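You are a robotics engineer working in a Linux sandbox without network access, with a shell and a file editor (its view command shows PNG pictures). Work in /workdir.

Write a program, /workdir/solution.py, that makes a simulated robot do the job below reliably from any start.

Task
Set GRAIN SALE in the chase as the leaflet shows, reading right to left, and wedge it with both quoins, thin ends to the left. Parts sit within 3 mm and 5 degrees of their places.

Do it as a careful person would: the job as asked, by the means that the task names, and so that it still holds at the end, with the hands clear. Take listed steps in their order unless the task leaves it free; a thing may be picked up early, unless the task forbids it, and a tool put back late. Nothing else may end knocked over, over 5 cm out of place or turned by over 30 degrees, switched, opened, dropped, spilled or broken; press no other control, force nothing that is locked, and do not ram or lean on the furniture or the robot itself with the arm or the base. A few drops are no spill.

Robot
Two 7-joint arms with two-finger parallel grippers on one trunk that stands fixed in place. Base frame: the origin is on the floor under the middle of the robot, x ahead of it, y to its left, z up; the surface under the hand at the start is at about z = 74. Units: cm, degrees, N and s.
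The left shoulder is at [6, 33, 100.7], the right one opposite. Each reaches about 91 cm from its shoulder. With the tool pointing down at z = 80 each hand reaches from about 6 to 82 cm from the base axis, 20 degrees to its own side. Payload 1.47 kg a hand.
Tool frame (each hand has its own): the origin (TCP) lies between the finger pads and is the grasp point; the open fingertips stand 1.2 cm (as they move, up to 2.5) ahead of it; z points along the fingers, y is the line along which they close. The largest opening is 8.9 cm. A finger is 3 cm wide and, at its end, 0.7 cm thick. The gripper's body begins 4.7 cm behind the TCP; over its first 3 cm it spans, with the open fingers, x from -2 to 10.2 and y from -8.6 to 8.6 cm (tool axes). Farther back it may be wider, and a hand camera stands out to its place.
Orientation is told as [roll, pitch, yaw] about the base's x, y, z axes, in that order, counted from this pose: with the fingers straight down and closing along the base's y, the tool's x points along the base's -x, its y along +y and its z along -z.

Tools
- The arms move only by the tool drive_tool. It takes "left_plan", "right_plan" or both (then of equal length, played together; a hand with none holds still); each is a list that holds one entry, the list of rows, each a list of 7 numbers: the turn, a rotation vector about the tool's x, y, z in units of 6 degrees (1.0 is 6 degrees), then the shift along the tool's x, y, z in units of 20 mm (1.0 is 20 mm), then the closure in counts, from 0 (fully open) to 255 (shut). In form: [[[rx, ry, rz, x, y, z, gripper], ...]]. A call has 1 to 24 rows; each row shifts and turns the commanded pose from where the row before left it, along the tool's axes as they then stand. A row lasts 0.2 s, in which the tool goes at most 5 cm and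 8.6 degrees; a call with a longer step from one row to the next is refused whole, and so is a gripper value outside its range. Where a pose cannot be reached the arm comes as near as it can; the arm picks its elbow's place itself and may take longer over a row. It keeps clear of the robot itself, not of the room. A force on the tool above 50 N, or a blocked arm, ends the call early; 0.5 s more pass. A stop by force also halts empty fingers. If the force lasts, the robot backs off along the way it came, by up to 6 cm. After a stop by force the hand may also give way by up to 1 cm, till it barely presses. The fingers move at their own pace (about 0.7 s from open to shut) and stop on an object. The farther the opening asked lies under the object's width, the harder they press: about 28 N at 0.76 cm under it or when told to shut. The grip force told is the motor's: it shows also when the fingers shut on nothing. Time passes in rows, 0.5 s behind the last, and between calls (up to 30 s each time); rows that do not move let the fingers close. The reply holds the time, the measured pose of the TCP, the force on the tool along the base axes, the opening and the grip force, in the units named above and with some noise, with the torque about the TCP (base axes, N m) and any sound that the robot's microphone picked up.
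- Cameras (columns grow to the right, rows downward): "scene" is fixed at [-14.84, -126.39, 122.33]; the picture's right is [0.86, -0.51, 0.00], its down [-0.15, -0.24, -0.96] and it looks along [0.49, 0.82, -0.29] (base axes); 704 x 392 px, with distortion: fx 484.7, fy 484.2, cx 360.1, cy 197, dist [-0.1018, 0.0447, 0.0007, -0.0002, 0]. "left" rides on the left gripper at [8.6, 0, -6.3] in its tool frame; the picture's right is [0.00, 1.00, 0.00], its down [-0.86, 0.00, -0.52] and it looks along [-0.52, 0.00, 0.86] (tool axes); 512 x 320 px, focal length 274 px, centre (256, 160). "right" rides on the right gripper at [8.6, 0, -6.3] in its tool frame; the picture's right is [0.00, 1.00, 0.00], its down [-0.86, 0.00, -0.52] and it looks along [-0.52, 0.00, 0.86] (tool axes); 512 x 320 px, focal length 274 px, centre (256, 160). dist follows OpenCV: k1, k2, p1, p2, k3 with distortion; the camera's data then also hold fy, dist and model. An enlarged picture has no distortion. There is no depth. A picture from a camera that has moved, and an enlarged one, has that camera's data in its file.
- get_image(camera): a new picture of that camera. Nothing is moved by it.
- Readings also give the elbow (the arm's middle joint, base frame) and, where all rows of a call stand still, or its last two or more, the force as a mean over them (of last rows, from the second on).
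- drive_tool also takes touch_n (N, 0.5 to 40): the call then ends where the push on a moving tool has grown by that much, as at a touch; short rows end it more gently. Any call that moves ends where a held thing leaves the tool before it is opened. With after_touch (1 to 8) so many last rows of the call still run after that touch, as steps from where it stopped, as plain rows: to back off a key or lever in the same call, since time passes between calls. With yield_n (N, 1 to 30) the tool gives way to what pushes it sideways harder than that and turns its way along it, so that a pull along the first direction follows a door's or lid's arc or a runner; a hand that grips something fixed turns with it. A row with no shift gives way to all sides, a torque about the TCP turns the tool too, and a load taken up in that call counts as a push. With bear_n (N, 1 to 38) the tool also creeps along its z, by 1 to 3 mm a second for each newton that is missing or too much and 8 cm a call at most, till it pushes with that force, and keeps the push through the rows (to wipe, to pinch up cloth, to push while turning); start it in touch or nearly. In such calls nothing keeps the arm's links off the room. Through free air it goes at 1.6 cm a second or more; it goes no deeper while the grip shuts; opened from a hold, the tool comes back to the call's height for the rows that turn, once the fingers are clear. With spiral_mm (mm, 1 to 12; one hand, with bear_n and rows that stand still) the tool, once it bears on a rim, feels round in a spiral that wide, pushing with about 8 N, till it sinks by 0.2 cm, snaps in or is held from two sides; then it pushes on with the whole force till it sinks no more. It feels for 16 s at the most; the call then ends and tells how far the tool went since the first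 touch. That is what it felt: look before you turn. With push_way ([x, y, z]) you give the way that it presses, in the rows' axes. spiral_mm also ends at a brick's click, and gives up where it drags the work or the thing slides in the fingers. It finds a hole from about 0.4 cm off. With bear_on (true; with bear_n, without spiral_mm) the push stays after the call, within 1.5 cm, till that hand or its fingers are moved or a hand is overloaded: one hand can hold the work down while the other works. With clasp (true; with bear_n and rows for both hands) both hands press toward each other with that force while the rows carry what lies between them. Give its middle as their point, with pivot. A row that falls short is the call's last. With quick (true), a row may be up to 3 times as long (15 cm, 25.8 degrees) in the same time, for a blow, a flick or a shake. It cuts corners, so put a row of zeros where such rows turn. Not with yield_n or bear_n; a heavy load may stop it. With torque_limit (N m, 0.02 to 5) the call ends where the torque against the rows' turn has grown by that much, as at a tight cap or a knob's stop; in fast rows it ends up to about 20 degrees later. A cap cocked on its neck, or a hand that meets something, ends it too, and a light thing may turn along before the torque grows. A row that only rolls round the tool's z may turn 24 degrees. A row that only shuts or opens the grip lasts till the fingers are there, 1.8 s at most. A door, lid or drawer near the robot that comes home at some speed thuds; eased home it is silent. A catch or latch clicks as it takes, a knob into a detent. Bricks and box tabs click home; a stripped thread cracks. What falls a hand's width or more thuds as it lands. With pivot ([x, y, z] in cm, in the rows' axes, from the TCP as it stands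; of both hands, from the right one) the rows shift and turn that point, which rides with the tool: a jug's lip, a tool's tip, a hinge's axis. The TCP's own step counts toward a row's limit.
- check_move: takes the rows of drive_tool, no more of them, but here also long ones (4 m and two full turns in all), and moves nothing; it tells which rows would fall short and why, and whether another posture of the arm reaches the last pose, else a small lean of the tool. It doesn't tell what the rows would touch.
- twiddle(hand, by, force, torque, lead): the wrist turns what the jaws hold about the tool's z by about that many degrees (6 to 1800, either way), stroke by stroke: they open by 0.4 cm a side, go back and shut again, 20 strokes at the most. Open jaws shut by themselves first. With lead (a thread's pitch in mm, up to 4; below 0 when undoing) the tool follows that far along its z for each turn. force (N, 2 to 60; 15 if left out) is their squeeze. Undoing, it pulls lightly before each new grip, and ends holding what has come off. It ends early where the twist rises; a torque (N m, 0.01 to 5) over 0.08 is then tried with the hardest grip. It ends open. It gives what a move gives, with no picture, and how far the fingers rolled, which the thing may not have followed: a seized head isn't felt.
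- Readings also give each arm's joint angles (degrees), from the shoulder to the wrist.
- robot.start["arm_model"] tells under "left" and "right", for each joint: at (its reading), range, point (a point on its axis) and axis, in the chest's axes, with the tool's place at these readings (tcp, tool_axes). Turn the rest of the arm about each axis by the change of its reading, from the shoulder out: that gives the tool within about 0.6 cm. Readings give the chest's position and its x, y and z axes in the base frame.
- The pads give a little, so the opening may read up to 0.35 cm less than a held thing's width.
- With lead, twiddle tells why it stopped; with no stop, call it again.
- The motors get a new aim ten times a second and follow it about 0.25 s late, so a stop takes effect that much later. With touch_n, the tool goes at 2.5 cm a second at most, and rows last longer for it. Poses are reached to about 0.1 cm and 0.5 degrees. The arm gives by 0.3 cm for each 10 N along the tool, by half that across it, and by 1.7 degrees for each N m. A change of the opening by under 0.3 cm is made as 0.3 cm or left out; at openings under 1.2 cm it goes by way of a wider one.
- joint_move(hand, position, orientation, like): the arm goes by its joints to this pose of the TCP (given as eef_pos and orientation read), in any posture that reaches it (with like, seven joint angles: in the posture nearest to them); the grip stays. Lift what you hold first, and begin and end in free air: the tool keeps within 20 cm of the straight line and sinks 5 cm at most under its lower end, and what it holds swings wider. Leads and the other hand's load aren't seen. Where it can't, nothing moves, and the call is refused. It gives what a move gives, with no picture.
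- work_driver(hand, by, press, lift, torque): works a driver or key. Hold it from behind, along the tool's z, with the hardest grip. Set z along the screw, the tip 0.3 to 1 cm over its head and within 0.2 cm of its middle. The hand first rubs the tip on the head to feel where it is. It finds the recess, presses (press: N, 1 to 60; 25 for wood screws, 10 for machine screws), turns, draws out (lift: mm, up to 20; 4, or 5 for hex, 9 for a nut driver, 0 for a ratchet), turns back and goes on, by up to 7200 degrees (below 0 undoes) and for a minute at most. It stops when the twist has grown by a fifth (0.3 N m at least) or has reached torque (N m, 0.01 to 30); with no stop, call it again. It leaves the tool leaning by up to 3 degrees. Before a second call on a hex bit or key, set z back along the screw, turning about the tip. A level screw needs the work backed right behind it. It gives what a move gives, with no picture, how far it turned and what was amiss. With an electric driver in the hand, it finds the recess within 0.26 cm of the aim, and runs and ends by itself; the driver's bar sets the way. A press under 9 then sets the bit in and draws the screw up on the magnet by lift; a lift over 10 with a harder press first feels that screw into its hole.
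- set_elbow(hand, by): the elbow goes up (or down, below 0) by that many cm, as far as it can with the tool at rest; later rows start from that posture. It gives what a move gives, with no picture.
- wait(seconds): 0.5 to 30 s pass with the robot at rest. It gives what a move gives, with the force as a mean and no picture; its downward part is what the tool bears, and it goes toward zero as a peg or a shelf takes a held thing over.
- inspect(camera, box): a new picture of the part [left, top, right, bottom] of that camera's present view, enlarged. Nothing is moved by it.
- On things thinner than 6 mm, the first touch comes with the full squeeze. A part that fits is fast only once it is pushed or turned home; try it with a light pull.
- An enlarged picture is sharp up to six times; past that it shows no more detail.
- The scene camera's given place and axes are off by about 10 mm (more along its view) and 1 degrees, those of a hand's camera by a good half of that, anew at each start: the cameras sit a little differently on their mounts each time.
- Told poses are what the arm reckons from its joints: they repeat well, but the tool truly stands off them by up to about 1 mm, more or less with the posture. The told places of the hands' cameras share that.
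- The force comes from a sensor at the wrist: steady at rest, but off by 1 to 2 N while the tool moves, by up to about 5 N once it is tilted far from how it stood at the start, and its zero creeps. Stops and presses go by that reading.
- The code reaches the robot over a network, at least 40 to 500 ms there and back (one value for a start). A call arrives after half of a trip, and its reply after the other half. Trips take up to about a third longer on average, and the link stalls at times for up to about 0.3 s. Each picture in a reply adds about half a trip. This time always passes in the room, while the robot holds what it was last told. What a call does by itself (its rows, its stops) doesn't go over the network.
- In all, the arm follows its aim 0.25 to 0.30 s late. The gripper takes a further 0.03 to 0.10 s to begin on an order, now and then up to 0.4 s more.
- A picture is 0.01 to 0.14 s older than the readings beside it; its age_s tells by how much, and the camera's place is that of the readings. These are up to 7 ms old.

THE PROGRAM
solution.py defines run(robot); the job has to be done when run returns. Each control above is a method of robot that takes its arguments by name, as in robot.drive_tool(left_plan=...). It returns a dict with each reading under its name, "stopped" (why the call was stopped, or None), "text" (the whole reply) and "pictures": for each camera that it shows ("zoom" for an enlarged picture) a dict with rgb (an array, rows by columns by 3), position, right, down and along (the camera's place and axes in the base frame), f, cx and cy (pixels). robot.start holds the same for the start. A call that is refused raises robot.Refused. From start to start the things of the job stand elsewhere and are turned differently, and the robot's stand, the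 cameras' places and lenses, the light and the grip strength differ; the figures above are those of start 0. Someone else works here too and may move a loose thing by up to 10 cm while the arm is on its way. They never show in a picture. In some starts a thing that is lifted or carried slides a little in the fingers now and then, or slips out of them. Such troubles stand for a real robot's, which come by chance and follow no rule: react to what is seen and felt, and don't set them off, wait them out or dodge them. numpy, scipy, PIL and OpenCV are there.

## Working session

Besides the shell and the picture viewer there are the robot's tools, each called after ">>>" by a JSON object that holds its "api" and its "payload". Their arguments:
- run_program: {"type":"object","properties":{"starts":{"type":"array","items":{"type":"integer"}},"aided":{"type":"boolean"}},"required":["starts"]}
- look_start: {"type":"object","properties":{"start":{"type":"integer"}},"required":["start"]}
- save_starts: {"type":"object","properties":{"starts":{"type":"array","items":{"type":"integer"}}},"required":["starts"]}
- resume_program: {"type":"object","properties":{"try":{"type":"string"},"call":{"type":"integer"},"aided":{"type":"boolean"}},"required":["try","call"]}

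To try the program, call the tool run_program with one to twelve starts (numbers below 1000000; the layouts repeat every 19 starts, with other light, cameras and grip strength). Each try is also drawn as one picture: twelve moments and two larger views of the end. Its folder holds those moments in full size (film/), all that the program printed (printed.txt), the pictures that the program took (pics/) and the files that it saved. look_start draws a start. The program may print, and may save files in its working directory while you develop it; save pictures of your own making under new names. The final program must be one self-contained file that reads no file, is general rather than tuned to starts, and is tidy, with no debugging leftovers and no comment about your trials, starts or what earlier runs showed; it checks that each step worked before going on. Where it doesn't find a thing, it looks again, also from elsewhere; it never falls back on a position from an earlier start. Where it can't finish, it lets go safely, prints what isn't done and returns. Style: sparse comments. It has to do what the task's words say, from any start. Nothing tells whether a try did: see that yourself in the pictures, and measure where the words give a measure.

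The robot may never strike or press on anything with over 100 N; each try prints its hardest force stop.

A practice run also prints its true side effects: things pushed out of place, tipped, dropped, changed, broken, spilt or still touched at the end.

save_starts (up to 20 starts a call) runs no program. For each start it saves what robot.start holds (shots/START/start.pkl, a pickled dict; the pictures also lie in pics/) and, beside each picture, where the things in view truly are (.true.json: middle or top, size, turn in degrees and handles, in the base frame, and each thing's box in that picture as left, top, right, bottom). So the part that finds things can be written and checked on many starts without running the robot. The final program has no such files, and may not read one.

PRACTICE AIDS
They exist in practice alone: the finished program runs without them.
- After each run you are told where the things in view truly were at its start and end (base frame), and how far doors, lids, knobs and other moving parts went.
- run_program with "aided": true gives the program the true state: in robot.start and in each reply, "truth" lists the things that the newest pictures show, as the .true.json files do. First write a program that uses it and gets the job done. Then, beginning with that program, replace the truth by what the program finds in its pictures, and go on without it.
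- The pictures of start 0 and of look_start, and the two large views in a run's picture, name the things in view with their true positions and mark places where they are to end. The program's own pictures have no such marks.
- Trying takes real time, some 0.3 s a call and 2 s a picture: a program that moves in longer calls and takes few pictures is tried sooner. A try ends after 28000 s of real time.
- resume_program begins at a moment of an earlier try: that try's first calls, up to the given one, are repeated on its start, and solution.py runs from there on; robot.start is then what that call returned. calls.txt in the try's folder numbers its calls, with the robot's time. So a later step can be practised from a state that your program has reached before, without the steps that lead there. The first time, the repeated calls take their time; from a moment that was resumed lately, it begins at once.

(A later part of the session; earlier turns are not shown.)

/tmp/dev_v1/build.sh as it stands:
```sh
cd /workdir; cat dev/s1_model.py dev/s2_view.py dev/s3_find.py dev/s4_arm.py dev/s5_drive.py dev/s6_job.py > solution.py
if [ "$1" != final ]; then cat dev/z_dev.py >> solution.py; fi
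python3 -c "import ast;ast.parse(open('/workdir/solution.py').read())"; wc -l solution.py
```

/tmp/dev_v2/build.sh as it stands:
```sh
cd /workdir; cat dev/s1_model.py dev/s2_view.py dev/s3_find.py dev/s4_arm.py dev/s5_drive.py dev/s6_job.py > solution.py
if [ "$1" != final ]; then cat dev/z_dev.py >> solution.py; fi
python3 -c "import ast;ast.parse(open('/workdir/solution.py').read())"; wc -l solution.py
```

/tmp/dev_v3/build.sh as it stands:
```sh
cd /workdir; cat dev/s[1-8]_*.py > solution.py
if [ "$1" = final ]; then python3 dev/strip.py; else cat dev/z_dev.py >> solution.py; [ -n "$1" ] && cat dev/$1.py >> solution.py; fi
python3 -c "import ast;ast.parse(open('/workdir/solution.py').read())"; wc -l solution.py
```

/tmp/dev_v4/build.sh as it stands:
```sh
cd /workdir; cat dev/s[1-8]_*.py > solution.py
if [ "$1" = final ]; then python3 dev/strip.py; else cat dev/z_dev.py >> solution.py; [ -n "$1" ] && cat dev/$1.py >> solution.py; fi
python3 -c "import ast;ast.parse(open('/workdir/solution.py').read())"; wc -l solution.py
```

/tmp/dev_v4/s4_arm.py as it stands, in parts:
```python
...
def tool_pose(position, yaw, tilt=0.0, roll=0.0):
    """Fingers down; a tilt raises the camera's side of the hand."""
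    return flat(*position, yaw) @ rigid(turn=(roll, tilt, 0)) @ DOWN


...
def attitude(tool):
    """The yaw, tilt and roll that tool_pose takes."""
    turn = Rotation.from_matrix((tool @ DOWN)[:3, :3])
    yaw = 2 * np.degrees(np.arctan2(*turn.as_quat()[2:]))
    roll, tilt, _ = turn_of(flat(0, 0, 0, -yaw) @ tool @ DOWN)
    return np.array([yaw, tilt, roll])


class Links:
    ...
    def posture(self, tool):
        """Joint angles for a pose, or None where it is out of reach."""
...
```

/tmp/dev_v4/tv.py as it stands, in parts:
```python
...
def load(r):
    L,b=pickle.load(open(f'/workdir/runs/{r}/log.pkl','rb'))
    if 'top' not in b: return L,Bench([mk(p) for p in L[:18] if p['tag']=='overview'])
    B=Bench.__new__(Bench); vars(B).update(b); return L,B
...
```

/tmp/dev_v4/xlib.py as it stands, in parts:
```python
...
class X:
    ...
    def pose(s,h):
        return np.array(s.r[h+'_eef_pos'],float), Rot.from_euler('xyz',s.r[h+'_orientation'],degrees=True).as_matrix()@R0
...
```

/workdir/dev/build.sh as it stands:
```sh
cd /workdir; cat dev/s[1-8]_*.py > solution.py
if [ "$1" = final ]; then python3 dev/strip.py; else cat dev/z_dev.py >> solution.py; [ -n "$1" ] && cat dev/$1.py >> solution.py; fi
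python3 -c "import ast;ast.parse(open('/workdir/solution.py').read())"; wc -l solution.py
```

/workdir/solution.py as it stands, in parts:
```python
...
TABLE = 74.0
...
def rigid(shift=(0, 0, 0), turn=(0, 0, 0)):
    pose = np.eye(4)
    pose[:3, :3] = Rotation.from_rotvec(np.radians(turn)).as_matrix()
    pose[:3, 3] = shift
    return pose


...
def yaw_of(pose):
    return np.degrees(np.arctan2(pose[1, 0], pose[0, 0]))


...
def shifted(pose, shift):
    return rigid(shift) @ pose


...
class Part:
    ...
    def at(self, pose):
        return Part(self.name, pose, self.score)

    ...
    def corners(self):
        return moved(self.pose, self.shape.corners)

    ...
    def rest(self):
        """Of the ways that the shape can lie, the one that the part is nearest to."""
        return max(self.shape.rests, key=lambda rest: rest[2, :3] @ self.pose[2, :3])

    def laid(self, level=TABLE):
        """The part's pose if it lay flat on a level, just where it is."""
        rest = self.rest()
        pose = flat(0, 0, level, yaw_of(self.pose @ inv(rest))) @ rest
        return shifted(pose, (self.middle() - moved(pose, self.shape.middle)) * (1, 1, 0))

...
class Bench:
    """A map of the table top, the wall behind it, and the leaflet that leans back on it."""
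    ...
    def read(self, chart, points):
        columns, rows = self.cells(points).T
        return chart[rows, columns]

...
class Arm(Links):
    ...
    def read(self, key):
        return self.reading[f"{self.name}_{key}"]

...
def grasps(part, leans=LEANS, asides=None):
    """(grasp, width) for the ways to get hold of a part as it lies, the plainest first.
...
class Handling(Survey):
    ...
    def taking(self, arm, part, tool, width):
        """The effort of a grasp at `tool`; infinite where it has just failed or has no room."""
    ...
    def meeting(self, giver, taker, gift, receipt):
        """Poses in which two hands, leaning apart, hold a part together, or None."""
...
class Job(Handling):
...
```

```bash
cd /workdir; sh dev/build.sh; cat > dev/dr.sh <<'EOF'
for r in /workdir/runs/$1*; do echo == $(basename $r); grep -E "RETRY|guesses|gauge|hand_over|LOST|NO ROOM|MISSING|cpu|Traceback|Error" $r/notes.txt | grep -v "slipped out" | cut -c1-${2:-125} | head -${3:-40}; done
EOF
sh dev/dr.sh 020
```

```text
2169 solution.py
== 020_start0
 270.1 p33 RETRY-INJECT I [-6.17  2.09  4.2 ][0.  0.  1.3]
 343.7 p50 guesses I [48.61 -2.84 76.2 ] 5 [50.63 -2.21 77.03][ 0.   0.  95.5] [0. 0. 1.]1.01 [0. 0. 1.]1.00 [ 0.  0. -1.]0.5
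 374.0 p60 guesses I [ 25.55 -15.64  75.5 ] 5 [ 21.87 -16.26  74.7 ][  0.    0.  173.3] [0. 0. 1.]0.16 [0. 0. 1.]0.16 [-1.  0
 403.3 p70 guesses I [25.61  6.03 75.5 ] 5 [18.03  2.8  79.53][-86.1  30.9 -30.9] [ 0. -1.  0.]0.09 [0. 1. 0.]0.09 [ 0. -1.  
 489.8 p87 guesses I [52.01  8.03 75.5 ] 5 [51.97  8.07 73.88][  0.3  -1.  -84.7] [0. 0. 1.]1.32
 548.8 p98 guesses I [56.09 11.81 75.5 ] 5 [55.98 11.89 74.  ][ 0.   0.  95.1] [0. 0. 1.]1.46 [0. 0. 1.]1.44 [ 0.  0. -1.]0.5
 635.2 p105 RETRY-INJECT A [-3.04  4.    4.2 ][ 0.   0.  -6.5]
 706.6 p122 guesses A [52.86 -6.67 78.3 ] 5 [52.73 -5.5  77.03][ -0.   -0.  -92.9] [0. 0. 1.]0.99 [0. 0. 1.]0.76 [ 0.  0. -1.
 737.3 p132 guesses A [ 25.92 -15.39  75.5 ] 5 [ 20.89 -15.31  77.2 ][-63.3 -77.9  77.9] [ 0. -1.  0.]0.08 [0. 1. 0.]0.08 [ 0
 768.2 p142 guesses A [25.54 -7.3  75.5 ] 5 [19.8  -9.13 78.5 ][-47.9 -95.2  95.2] [ 0. -1.  0.]0.06 [0. 1. 0.]0.06 [0. 1. 0.
 824.9 p153 guesses A [51.9   8.19 75.5 ] 5 [52.01  8.01 74.  ][ -0.   -0.  -92.6] [0. 0. 1.]1.64 [0. 0. 1.]1.37 [ 0.  0. -1.
 970.3 p164 RETRY-INJECT G [-3.79 -0.93  4.2 ][0.  0.  0.5]
1010.0 p175 guesses G [47.47 -4.84 76.2 ] 5 [47.91 -4.9  75.71][ 19.5 -17.  -84.5] [-0.   0.4  0.9]1.38
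1067.8 p186 guesses G [47.99  7.98 75.5 ] 5 [47.98  7.95 74.  ][  0.    0.  -84.9] [0. 0. 1.]1.62 [0. 0. 1.]1.50 [ 0.  0. -1.
1150.7 p193 RETRY-INJECT rule [12.79 -3.21  4.2 ][  0.    0.  -41.6]
1186.7 p199 guesses rule [ 45.5  -27.49  75.5 ] 5 [ 47.81 -22.99  76.11][-72.5 -59.1  56. ] [ 0.1 -1.   0. ]1.45
1237.3 p205 guesses rule [ 46.65 -33.19  75.5 ] 5 [ 52.58 -30.97  74.4 ][-87.7 -23.5  23.5] [ 0. -1.  0.]1.69 [0. 1. 0.]1.68 
1237.3 p205 hand_over False
1287.7 p211 guesses rule [ 43.04 -36.99  75.5 ] 5 [ 48.61 -34.98  74.4 ][-87.7 -23.6  23.6] [ 0. -1.  0.]1.69 [0. 1. 0.]1.69 
1287.7 p211 hand_over False
1337.5 p217 guesses rule [ 46.65 -33.27  75.5 ] 5 [ 52.56 -31.    74.4 ][-87.7 -23.7  23.7] [ 0. -1.  0.]1.67 [0. 1. 0.]1.67 
1337.5 p217 hand_over False
1387.5 p223 guesses rule [ 43.03 -36.99  75.5 ] 5 [ 48.61 -34.95  74.4 ][-87.7 -23.8  23.8] [ 0. -1.  0.]1.69 [0. 1. 0.]1.69 
1387.5 p223 hand_over False
1438.2 p229 guesses rule [ 46.72 -33.22  75.5 ] 5 [ 52.6  -30.97  74.4 ][-87.7 -23.9  23.9] [ 0. -1.  0.]1.67 [0. 1. 0.]1.66 
1438.2 p229 hand_over False
1489.3 p235 guesses rule [ 43.04 -37.08  75.5 ] 5 [ 48.66 -34.98  74.4 ][-87.6 -24.1  24.1] [ 0. -1.  0.]1.60 [0. 1. 0.]1.60 
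1489.3 p235 hand_over False
1540.2 p241 guesses rule [ 46.68 -33.2   75.5 ] 5 [ 52.58 -30.92  74.4 ][-87.7 -24.   24. ] [ 0. -1.  0.]1.71 [0. 1. 0.]1.70 
1540.2 p241 hand_over False
1591.6 p247 guesses rule [ 42.95 -37.1   75.5 ] 5 [ 48.55 -34.97  74.4 ][-87.6 -24.2  24.2] [ 0. -1.  0.]1.67 [0. 1. 0.]1.67 
1591.6 p247 hand_over False
1643.5 p253 guesses rule [ 46.74 -33.37  75.5 ] 5 [ 52.65 -30.96  74.4 ][-87.6 -24.4  24.4] [ 0. -1.  0.]1.62 [0. 1. 0.]1.62 
1643.5 p253 hand_over False
1693.1 p259 guesses rule [ 43.12 -37.09  75.5 ] 5 [ 48.64 -35.02  74.4 ][-87.6 -24.5  24.5] [ 0. -1.  0.]1.61 [0. 1. 0.]1.60 
1693.1 p259 hand_over False
1743.2 p265 guesses rule [ 46.89 -33.24  75.5 ] 5 [ 52.61 -30.96  74.4 ][-87.5 -24.7  24.7] [ 0. -1.  0.]1.65 [0. 1. 0.]1.65 
1743.2 p265 hand_over False
1793.7 p271 guesses rule [ 42.83 -37.31  75.5 ] 5 [ 48.71 -34.96  74.4 ][-87.5 -24.9  24.9] [ 0. -1.  0.]1.66 [0. 1. 0.]1.65 
1793.7 p271 hand_over False
== 020_start13
 144.1 p24 RETRY-INJECT short stick [-6.31 -2.86  4.2 ][ 0.   0.  -3.1]
 173.9 p30 guesses short stick [62.59  4.89 76.2 ] 5 [62.64  5.05 74.7 ][  -0.    -0.  -170.6] [0. 0. 1.]1.85 [0. 0. 1.]1.83 
 220.5 p36 guesses short stick [58.3  16.07 75.5 ] 5 [58.32 16.06 74.  ][  0.    0.  -80.9] [0. 0. 1.]1.86 [0. 0. 1.]1.86 [ 0
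 233.5 p36 gauge 1.68 [1.7 1.7 1.7 1.7 1.6 1.6 1.6 1.6] [0. 0. 1.]
 386.2 p52 RETRY-INJECT A [-3.13 -5.04  4.2 ][0.  0.  6.1]
 441.2 p69 guesses A [59.16  6.74 76.2 ] 5 [59.08  6.62 74.7 ][  -0.    -0.  -160.8] [0. 0. 1.]1.56 [0. 0. 1.]1.26 [ 0.  0. -
 492.3 p80 guesses A [55.89 16.19 75.5 ] 5 [55.98 16.   74.  ][  0.    0.  -70.8] [0. 0. 1.]1.52 [0. 0. 1.]1.24 [ 0.  0. -1.]
 612.2 p91 RETRY-INJECT G [ 4.62 -3.44  4.2 ][ 0.   0.  -7.1]
 644.0 p102 guesses G [ 41.14 -20.75  76.57] 5 [ 31.63 -23.67  77.2 ][89.9  5.2  5.2] [0. 1. 0.]0.08 [ 0. -1.  0.]0.06 [0. 1.
 692.4 p118 guesses G [51.9  3.7 76.2] 5 [51.82  3.51 74.7 ][  -0.    -0.  -174.2] [0. 0. 1.]1.51 [0. 0. 1.]1.38 [ 0.  0. -1.
 741.4 p129 guesses G [41.12 13.41 75.5 ] 5 [42.12 14.04 74.  ][  0.   0. 141.] [0. 0. 1.]1.56 [0. 0. 1.]1.42 [ 0.  0. -1.]0.
 999.7 p152 RETRY-INJECT A [ 2.35 -6.15  4.2 ][0.  0.  0.8]
1030.3 p163 guesses A [53.24  5.88 76.2 ] 5 [53.16  6.19 75.42][ -0.8 -24.3 167. ] [ 0.  -0.3  1. ]1.35
1075.4 p174 guesses A [53.69 17.72 75.5 ] 5 [53.96 18.   74.  ][  0.    0.  168.5] [0. 0. 1.]1.49 [0. 0. 1.]1.21 [ 0.  0. -1.
1197.2 p185 RETRY-INJECT quad [4.26 2.36 4.2 ][  0.    0.  -32.3]
1250.2 p202 guesses quad [35.26  3.47 75.5 ] 5 [38.26  2.48 74.  ][ 0.   0.  21.8] [0. 0. 1.]0.69 [0. 0. 1.]0.69 [ 0.  0. -1.
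1280.2 p212 guesses quad [ 62.63 -51.6   75.5 ] 5 [ 67.28 -53.84  74.  ][  0.    0.  -83.4] [0. 0. 1.]0.31 [0. 0. 1.]0.30 [ 0
1304.5 p222 guesses quad [ 77.16 -51.65  75.5 ] 5 [ 73.09 -52.13  74.74][ 72.1 -71.7  67.6] [ 1.   0.  -0.1]0.56
1350.5 p238 guesses quad [35.81 40.   75.5 ] 5 [32.91 39.61 74.  ][  0.    0.  -34.9] [0. 0. 1.]0.17 [0. 0. 1.]0.16 [1. 0. 0.
1362.5 p238 gauge 1.95 [1.8 1.8 1.8 1.8 1.6 1.6 1.6 1.6] [0. 0. 1.]
1373.7 p240 spot MISSING
1423.6 p258 guesses quad [35.36  3.25 75.5 ] 5 [37.66  3.87 74.  ][  -0.    -0.  -157.7] [0. 0. 1.]0.77 [0. 0. 1.]0.77 [ 0.  
1446.2 p268 guesses quad [35.26 -9.07 75.5 ] 5 [30.63 -7.44 76.5 ][-45.2  97.8 -97.8] [ 0. -1.  0.]0.22 [0. 1. 0.]0.22 [0. 1.
1468.7 p278 guesses quad [ 61.65 -51.59  75.5 ] 5 [ 62.61 -52.76  75.23][ 78.6  78.8 -62.1] [-1.   0.  -0.2]0.30
1510.9 p294 guesses quad [35.32  7.43 75.5 ] 5 [37.87  4.32 74.  ][ 0.   0.  17.8] [0. 0. 1.]0.77 [0. 0. 1.]0.77 [ 0.  0. -1.
1533.3 p304 guesses quad [35.75 39.98 75.5 ] 5 [33.69 41.55 74.  ][  -0.    -0.  -146.6] [0. 0. 1.]0.14 [0. 0. 1.]0.12 [-1.  
1533.3 p304 RETRY it is out of reach
1542.2 p304 RETRY it is out of reach
1546.5 p304 RETRY it is out of reach
1551.1 p304 RETRY it is out of reach
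1555.7 p304 RETRY it is out of reach
1560.0 p304 RETRY it is out of reach
1564.7 p304 RETRY it is out of reach
1569.3 p304 RETRY it is out of reach
== 020_start16
 104.2 p20 RETRY-INJECT long stick [1.27 6.36 4.2 ][ 0.   0.  -0.6]
 138.0 p26 guesses long stick [57.01 -8.23 76.2 ] 5 [57.04 -7.79 77.03][ 115.9 -133.5    5. ] [ 0.1 -0.  -1. ]1.85
 185.4 p32 guesses long stick [ 50.18 -22.13  75.5 ] 5 [ 50.04 -22.08  74.  ][  0.    0.  171.6] [0. 0. 1.]1.86 [0. 0. 1.]1.8
 196.5 p32 gauge 1.73 [1.7 1.7 1.7 1.7 1.6 1.6 1.6 1.6] [0. 0. 1.]
 403.9 p52 RETRY-INJECT A [-6.52 -6.57  4.2 ][  0.    0.  -41.2]
 436.5 p63 guesses A [46.35  0.16 76.2 ] 5 [46.09  0.19 75.21][ 1.8 14.  28.3] [-0.2  0.1  1. ]1.38
 484.4 p74 guesses A [51.9  12.24 75.5 ] 5 [51.95 11.87 74.  ][  -0.    -0.  -150.6] [0. 0. 1.]1.65 [0. 0. 1.]1.37 [ 0.  0. -
 556.9 p81 RETRY-INJECT R [-1.32 -2.16  4.2 ][ 0.   0.  26.4]
 587.1 p92 guesses R [47.49 -4.93 76.2 ] 5 [48.8  -4.33 74.7 ][  0.    0.  -69.8] [0. 0. 1.]1.56 [0. 0. 1.]1.36 [ 0.  0. -1.]
 635.6 p103 guesses R [49.91 11.94 75.5 ] 5 [50.09 12.02 74.  ][  0.    0.  -69.9] [0. 0. 1.]1.57 [0. 0. 1.]1.38 [ 0.  0. -1.
 711.9 p110 RETRY-INJECT G [-1.2  -0.39  4.2 ][ 0.   0.  37.1]
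 742.1 p121 guesses G [50.07 -4.65 76.2 ] 5 [50.77 -4.68 75.94][-31.   -4.7 120.6] [-0.3 -0.3  0.9]1.34
 800.1 p132 guesses G [56.12 10.19 75.5 ] 5 [56.12 10.04 74.  ][  -0.    -0.  -105.3] [0. 0. 1.]1.52 [0. 0. 1.]1.40 [ 0.  0. 
1235.1 p167 RETRY-INJECT foot stick [ 8.18 -3.67  4.2 ][  0.    0.  -26.3]
1265.3 p173 guesses foot stick [ 44.61 -17.86  75.5 ] 5 [ 46.18 -14.31  76.36][  11.    14.7 -123. ] [-0.2 -0.1  1. ]1.50
1319.2 p179 guesses foot stick [ 42.92 -22.79  75.5 ] 5 [ 42.15 -21.84  74.  ][  0.    0.  144.2] [0. 0. 1.]1.84 [ 0.  0. -1.
1330.4 p179 gauge 1.84 [1.83 1.84 1.6  1.6  1.78 1.6  1.6  1.77] [0. 0. 1.]
== 020_start3
 106.3 p20 RETRY-INJECT long stick [5.14 7.61 4.2 ][ 0.   0.  13.3]
 139.9 p26 guesses long stick [ 71.41 -11.36  76.2 ] 5 [ 71.25 -11.05  77.35][-129.4  116.2  -19.3] [ 0.1 -0.2 -1. ]1.73
 187.2 p32 guesses long stick [ 64.07 -28.    75.5 ] 5 [ 64.02 -27.92  74.  ][  0.    0.  -84.6] [0. 0. 1.]1.90 [0. 0. 1.]1.9
 199.4 p32 failed lower<close_round<gauge<stand_up<retrieve<advance<work<run
 199.4 p32 RETRY something was in the way
 229.7 p38 guesses long stick [ 67.32 -33.69  75.5 ] 5 [ 67.26 -33.39  74.  ][  0.    0.  -84.8] [0. 0. 1.]1.88 [0. 0. 1.]1.8
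 240.1 p38 gauge 1.67 [1.7 1.7 1.7 1.7 1.6 1.6 1.6 1.6] [0. 0. 1.]
 678.0 p72 RETRY-INJECT G [6.77 1.81 4.2 ][0.  0.  4.3]
 711.9 p83 guesses G [ 66.29 -12.78  76.2 ] 5 [ 66.31 -11.62  75.24][ 21.2 -25.3  79.7] [ 0.5 -0.   0.9]1.12
 762.1 p94 guesses G [ 61.93 -21.93  75.5 ] 5 [ 62.08 -21.79  74.  ][ -0.   -0.  -98.6] [0. 0. 1.]1.57 [0. 0. 1.]1.46 [ 0.  0
1012.6 p114 RETRY-INJECT L [  1.52 -13.68   4.2 ][  0.    0.  -28.2]
1045.9 p125 guesses L [48.96 -7.25 75.5 ] 5 [49.24 -7.2  74.  ][  -0.    -0.  -125.3] [0. 0. 1.]1.34 [0. 0. 1.]1.15 [ 0.  0. 
1123.2 p132 RETRY-INJECT A [-4.13 -2.67  4.2 ][0.  0.  0.3]
1129.8 p133 RETRY the arm fell short
1167.0 p144 guesses A [62.23 -7.5  76.2 ] 5 [62.61 -8.49 74.  ][  0.    0.  -75.1] [0. 0. 1.]0.55 [0. 0. 1.]0.49 [ 0.  0. -1.
1220.3 p160 guesses A [62.17 -8.49 76.2 ] 5 [62.44 -8.42 74.  ][  0.    0.  114.2] [0. 0. 1.]0.68 [0. 0. 1.]0.60 [ 0.  0. -1.
1247.6 p170 guesses A [63.02 -3.28 78.3 ] 5 [63.4 -3.3 75.6][-21.  -30.6 -98.1] [0.5 0.1 0.8]0.56
1296.8 p186 guesses A [62.08 -8.47 76.2 ] 5 [62.54 -8.45 74.  ][  0.    0.  115.2] [0. 0. 1.]0.68 [0. 0. 1.]0.57 [ 0.  0. -1.
1324.6 p196 guesses A [62.28 -3.13 78.3 ] 5 [63.31 -2.27 74.7 ][ 0.   0.  67.8] [0. 0. 1.]0.53 [0. 0. 1.]0.44 [ 0.  0. -1.]0.
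1352.6 p206 guesses A [68.36 13.47 76.82] 5 [70.62 12.34 74.  ][  0.    0.  -26.1] [0. 0. 1.]0.32 [0. 0. 1.]0.28 [ 0.  0. -1.
1368.1 p208 lose LOST L
1391.0 p219 guesses L [61.7  -3.89 76.2 ] 5 [62.52 -5.14 76.95][-70.6 -70.8 -68.8] [ 1.  0. -0.]0.86
1445.0 p235 guesses L [62.98 -3.95 76.2 ] 5 [62.38 -5.39 76.  ][-66.   71.4  66. ] [-1.  0.  0.]0.81 [1. 0. 0.]0.80 [0. 0. 1.
1497.5 p246 guesses L [49.21 -2.09 75.5 ] 5 [51.2  -2.03 76.  ][ -2.3 -90.   -2.3] [1. 0. 0.]0.90 [-1.  0.  0.]0.88 [ 0.  0. 
1524.1 p256 guesses L [62.74 -7.14 77.6 ] 5 [62.24 -8.6  74.7 ][  0.    0.  -71.8] [0. 0. 1.]0.76 [0. 0. 1.]0.54 [ 0.  0. -1.
1574.8 p272 guesses L [49.91 -2.19 75.5 ] 5 [51.27 -1.84 76.  ][ -0. -90.  -0.] [1. 0. 0.]1.16 [-1.  0.  0.]1.16 [ 0.  0. -1.
1627.5 p283 guesses L [49.83  4.38 75.5 ] 5 [51.22  3.92 76.  ][  0.3 -90.    0.3] [1. 0. 0.]1.10 [-1.  0.  0.]1.10 [ 0.  0. 
1678.0 p294 guesses L [49.95 -1.4  75.5 ] 5 [51.27 -1.92 76.  ][  0.8 -90.    0.8] [1. 0. 0.]1.22 [-1.  0.  0.]1.18 [ 0.  0. 
1730.2 p305 guesses L [49.83  4.49 75.5 ] 5 [51.24  3.95 76.  ][  0.4 -90.    0.4] [1. 0. 0.]1.22 [-1.  0.  0.]1.15 [ 0.  0. 
1781.7 p316 guesses L [49.92 -1.4  75.5 ] 5 [51.24 -1.92 76.  ][ -0.1 -90.   -0.1] [1. 0. 0.]1.09 [-1.  0.  0.]1.09 [ 0.  0. 
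1809.4 p326 guesses L [62.01 -7.35 77.6 ] 5 [68.55 -9.13 74.7 ][ -0.   -0.  -95.8] [0. 0. 1.]0.64 [0. 0. 1.]0.62 [ 0.  0. -1.
1861.5 p337 guesses L [49.87  4.38 75.5 ] 5 [51.24  3.87 76.  ][ -0.4 -90.   -0.4] [1. 0. 0.]1.24 [-1.  0.  0.]1.21 [ 0.  0. 
1911.8 p348 guesses L [49.97 -1.42 75.5 ] 5 [51.29 -2.04 76.  ][ -1.1 -90.   -1.1] [1. 0. 0.]1.12 [-1.  0.  0.]1.12 [ 0.  0. 
1963.7 p359 guesses L [49.83  4.47 75.5 ] 5 [51.17  3.9  76.  ][ -1.3 -90.   -1.3] [1. 0. 0.]1.11 [-1.  0.  0.]1.10 [ 0.  0. 
2014.7 p370 guesses L [49.91 -1.41 75.5 ] 5 [51.25 -1.99 76.  ][-126.1    2.7  126.1] [-1.  0.  0.]1.12 [1. 0. 0.]1.11 [ 0.  
2065.8 p381 guesses L [49.87  4.46 75.5 ] 5 [51.25  3.87 76.  ][-125.5    3.8  125.5] [-1.  0.  0.]1.09 [1. 0. 0.]1.08 [ 0.  
2092.1 p391 guesses L [62.09 -7.23 77.6 ] 5 [62.4  -8.37 74.7 ][  0.    0.  -71.6] [0. 0. 1.]0.80 [0. 0. 1.]0.55 [ 0.  0. -1.
2142.2 p402 guesses L [49.92 -1.51 75.5 ] 5 [51.24 -2.09 76.  ][-126.     2.8  126. ] [-1.  0.  0.]1.08 [1. 0. 0.]1.06 [ 0.  
2168.4 p412 guesses L [62.02 -7.37 77.6 ] 5 [62.39 -8.36 74.7 ][  0.    0.  -71.6] [0. 0. 1.]0.78 [0. 0. 1.]0.55 [ 0.  0. -1.
2220.5 p423 guesses L [49.9   4.55 75.5 ] 5 [51.25  3.91 76.  ][-125.7    3.4  125.7] [-1.  0.  0.]1.21 [1. 0. 0.]1.21 [ 0.  
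== 020_start8
 119.7 p26 RETRY-INJECT long stick [2.68 5.22 4.2 ][ 0.   0.  -2.9]
 153.6 p32 guesses long stick [ 53.32 -11.08  76.2 ] 5 [ 53.34 -10.66  77.11][ 122.5 -126.4    4.9] [ 0.1  0.  -1. ]1.85
 197.6 p38 guesses long stick [ 44.05 -31.99  75.5 ] 5 [ 44.04 -32.01  74.  ][ -0.   -0.  -91.9] [0. 0. 1.]1.88 [0. 0. 1.]1.8
 208.2 p38 gauge 1.68 [1.7 1.7 1.7 1.7 1.6 1.6 1.6 1.6] [0. 0. 1.]
 606.9 p72 RETRY-INJECT rule [7.59 1.68 4.2 ][  0.    0.  -25.4]
 619.9 p73 RETRY something was in the way
 661.0 p79 guesses rule [ 55.41 -35.95  75.5 ] 5 [ 55.47 -35.9   74.  ][  0.   0. 175.] [0. 0. 1.]1.49 [0. 0. 1.]1.48
 730.1 p86 RETRY-INJECT quad [ -4.84 -10.05   4.2 ][  0.    0.  -18.9]
 761.5 p97 guesses quad [37.13 -2.98 75.5 ] 5 [36.64 -3.03 76.74][120.5  97.4  36.8] [ 0.1  0.5 -0.8]1.44
 807.6 p108 guesses quad [32.05 -4.08 75.5 ] 5 [32.06 -4.01 74.  ][  -0.    -0.  -144.9] [0. 0. 1.]1.64 [0. 0. 1.]1.64 [ 0.  
 817.8 p108 gauge 1.80 [1.8  1.8  1.8  1.8  1.62 1.62 1.62 1.62] [0. 0. 1.]
 968.0 p121 RETRY-INJECT L [-1.83 -2.62  4.2 ][ 0.   0.  -1.9]
1024.3 p138 guesses L [ 45.59 -10.36  76.2 ] 5 [ 45.52 -10.52  76.33][ 128.4 -126.2    0. ] [ 0.  0. -1.]1.08 [ 0.  0. -1.]1.
1049.1 p148 guesses L [ 25.76 -22.15  75.5 ] 5 [ 20.95 -20.65  77.2 ][ 88.9 -16.4 -16.4] [0. 1. 0.]0.08 [0. 1. 0.]0.08 [ 0. -
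1110.6 p161 guesses L [32.87 -9.85 75.5 ] 5 [34.22 -9.92 76.5 ][-68.9 -69.8  69.8] [ 0. -1.  0.]1.12 [0. 1. 0.]1.05 [0. 1. 0.
1159.4 p172 guesses L [32.28 -9.88 75.5 ] 5 [32.2  -9.94 74.  ][ 0.   0.  90.5] [0. 0. 1.]1.51 [0. 0. 1.]1.26 [ 0.  0. -1.]0.
1328.8 p187 RETRY-INJECT quad [ 10.77 -16.48   4.2 ][0.  0.  9.6]
1336.5 p187 RETRY it found no way there; nothing moved
1340.9 p187 RETRY it found no way there; nothing moved
1345.3 p187 RETRY it found no way there; nothing moved
1349.8 p187 RETRY it found no way there; nothing moved
1354.2 p187 RETRY it found no way there; nothing moved
1358.5 p187 RETRY it found no way there; nothing moved
1362.8 p187 RETRY it found no way there; nothing moved
1367.0 p187 RETRY it found no way there; nothing moved
```

```bash
cd /workdir; cat > /tmp/t.py <<'EOF'
import sys,pickle,time
exec(open('/workdir/solution.py').read())
class R: pass
L,b=pickle.load(open('runs/020_start0/log.pkl','rb')); r=R(); r.start=pickle.load(open("shots/0/start.pkl",'rb'))
job=Job(r); B=Bench.__new__(Bench); vars(B).update(b); job.bench=B
p=L[205]; print(p['tag'], B.wall, B.leaflet[:2,3], B.half, yaw_of(B.leaflet), p['lost'])
job.chase=Part('chase',p['chase']); job.loose=[Part(n,q) for n,q in p['loose']]; job.placed=[Part(n,p['chase']@q) for n,q in p['placed']]
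part=Part('rule',rigid((52.58,-30.97,74.4),(-87.7,-23.5,23.5))); part.pose=part.laid(); self=job
rests = [rest for rest in part.shape.rests if abs(rest[2, :3] @ part.pose[2, :3]) < 0.2 and part.at(rest).corners()[:, 2].max() < 6]
goal = part.at(shifted(max(rests, key=lambda rest: rest[2, 2]), (0, 0, TABLE)))
print(goal.pose)
G=list(grasps(part, [(0, 0), (16, 0)], [3.0])); Rr=list(grasps(goal, [(0, 0)], [3.0]))
print(len(G),len(Rr))
for (gift,w),(rec,sp),(gv,tk) in product(G,Rr[:2],(self.arms,self.arms[::-1])):
    print(gift[:3,3],rec[:3,3],round(gift[:3,0]@rec[:3,0],1),gv.name,self.taking(gv,part,part.pose@gift,w),self.meeting(gv,tk,gift,rec) is not None)
EOF
python3 /tmp/t.py; grep -n "1328.8" -A8 runs/020_start8/notes.txt | cut -c1-200; grep -n "joint_move" runs/020_start8/calls.txt | tail -3 | cut -c1-300
```

```text
hunt 85.0 [64.47 -8.25] 21.254149585082978 1.1457628381751046 [('rule', array([[  0.87,   0.  ,  -0.5 ,  48.58],
       [  0.5 ,   0.  ,   0.87, -35.01],
       [  0.  ,  -1.  ,   0.  ,  74.4 ],
       [  0.  ,   0.  ,   0.  ,   1.  ]]))]
[[ 1.  0.  0.  0.]
 [ 0.  1.  0.  0.]
 [ 0.  0.  1. 74.]
 [ 0.  0.  0.  1.]]
2 8
[ 3.   -2.33  1.17] [-3.    0.    2.92] -1.0 left inf False
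[ 3.   -2.33  1.17] [-3.    0.    2.92] -1.0 right 0.0 False
[ 3.   -2.33  1.17] [3.   0.   2.92] 1.0 left inf False
[ 3.   -2.33  1.17] [3.   0.   2.92] 1.0 right 0.0 True
[-3.   -2.33  1.17] [-3.    0.    2.92] 1.0 left inf True
[-3.   -2.33  1.17] [-3.    0.    2.92] 1.0 right 0.0 False
[-3.   -2.33  1.17] [3.   0.   2.92] -1.0 left inf False
[-3.   -2.33  1.17] [3.   0.   2.92] -1.0 right 0.0 False
258:1328.8 p187 RETRY-INJECT quad [ 10.77 -16.48   4.2 ][0.  0.  9.6]
259-1331.1 p187 failed settle<_travel2<go<set_in<bring<advance<work<run
260-1331.1 p187 RETRY it slipped out of the fingers
261-1336.5 p187 failed call<_call2<jump<travel<_travel2<go
262-1336.5 p187 RETRY it found no way there; nothing moved
263-1340.9 p187 failed call<_call2<jump<travel<_travel2<go
264-1340.9 p187 RETRY it found no way there; nothing moved
265-1345.3 p187 failed call<_call2<jump<travel<_travel2<go
266-1345.3 p187 RETRY it found no way there; nothing moved
851:851 1309.6 s joint_move
855:855 1319.1 s joint_move
895:895 1377.7 s joint_move
```

```bash
cd /workdir; cat >> /tmp/t.py <<'EOF'
print()
for gi,ri in ((0,0),(1,1)):
  gift,rec=G[gi][0],Rr[ri][0]
  for gv,tk in (self.arms,self.arms[::-1]):
    for x,y,yaw,roll in product((38,46,54),(-10,10),(0,180),(45,-45)):
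        first=tool_pose((x,y,TABLE+10),yaw,0,roll); second=first@inv(gift)@rec
        if gv.side*first[1,2]<0 and second[2,2]<-.6:
            print(gi,gv.name,x,y,yaw,roll,gv.posture(first),tk.posture(second),attitude(second).round())
print(self.arms[0].limits)
EOF
python3 /tmp/t.py | tail -32
```

```text
0 left 38 -10 0 -45 None [ 11.11   5.52   0.   141.61  68.79  48.08 -44.29] [180.  -0. -45.]
0 left 38 10 0 -45 None [ 38.98  18.04   0.   125.47  83.47  33.54 -33.3 ] [180.  -0. -45.]
0 left 46 -10 0 -45 None [  8.6   17.26   0.   125.57  63.9   51.09 -39.92] [180.  -0. -45.]
0 left 46 10 0 -45 None [ 32.61  27.55   0.   111.41  73.48  38.39 -27.11] [180.  -0. -45.]
0 left 54 -10 0 -45 None [  6.74  29.23   0.   107.55  58.9   55.08 -33.98] [180.  -0. -45.]
0 left 54 10 0 -45 None [ 27.58  38.53   0.    94.05  64.48  43.95 -19.96] [180.  -0. -45.]
0 right 38 -10 180 -45 [ 19.25  -3.47   0.   151.77  75.47  43.59 -44.  ] None [ -0.  -0. -45.]
0 right 38 10 180 -45 [ 48.02  14.04   0.   130.35  91.92  28.23 -34.63] None [ -0.  -0. -45.]
0 right 46 -10 180 -45 [ 14.83   8.77   0.   136.76  69.85  46.72 -41.28] None [ -0.  -0. -45.]
0 right 46 10 180 -45 [ 40.16  22.37   0.   118.66  80.54  33.2  -28.68] None [ -0.  -0. -45.]
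0 right 54 -10 180 -45 [ 11.76  20.36   0.   120.51  64.23  50.2  -36.52] None [ -0.  -0. -45.]
0 right 54 10 180 -45 [ 33.94  32.01   0.   104.03  70.6   38.44 -22.18] None [ -0.  -0. -45.]
1 left 38 -10 180 45 [ 48.04  14.1    0.   130.26  91.84  28.23 -34.56] None [-0.  0. 45.]
1 left 38 10 180 45 [ 19.31  -3.42   0.   151.7   75.46  43.58 -43.97] None [-0.  0. 45.]
1 left 46 -10 180 45 [ 40.19  22.43   0.   118.56  80.47  33.21 -28.61] None [-0.  0. 45.]
1 left 46 10 180 45 [ 14.89   8.82   0.   136.68  69.83  46.72 -41.24] None [-0.  0. 45.]
1 left 54 -10 180 45 [ 33.98  32.08   0.   103.91  70.53  38.46 -22.1 ] None [-0.  0. 45.]
1 left 54 10 180 45 [ 11.83  20.41   0.   120.43  64.21  50.21 -36.47] None [-0.  0. 45.]
1 right 38 -10 0 45 None [ 39.02  18.1    0.   125.38  83.41  33.55 -33.24] [180.   0.  45.]
1 right 38 10 0 45 None [ 11.18   5.57   0.   141.54  68.79  48.08 -44.26] [180.   0.  45.]
1 right 46 -10 0 45 None [ 32.65  27.62   0.   111.31  73.42  38.41 -27.05] [180.   0.  45.]
1 right 46 10 0 45 None [  8.67  17.31   0.   125.49  63.88  51.09 -39.87] [180.   0.  45.]
1 right 54 -10 0 45 None [ 27.63  38.6    0.    93.92  64.42  43.97 -19.88] [180.   0.  45.]
1 right 54 10 0 45 None [  6.8   29.28   0.   107.46  58.88  55.09 -33.93] [180.   0.  45.]
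[[-175.  175.]
 [-116.  118.]
 [-175.  175.]
 [  -3.  181.]
 [-175.  175.]
 [ -95.  178.]
 [-175.  175.]]
```

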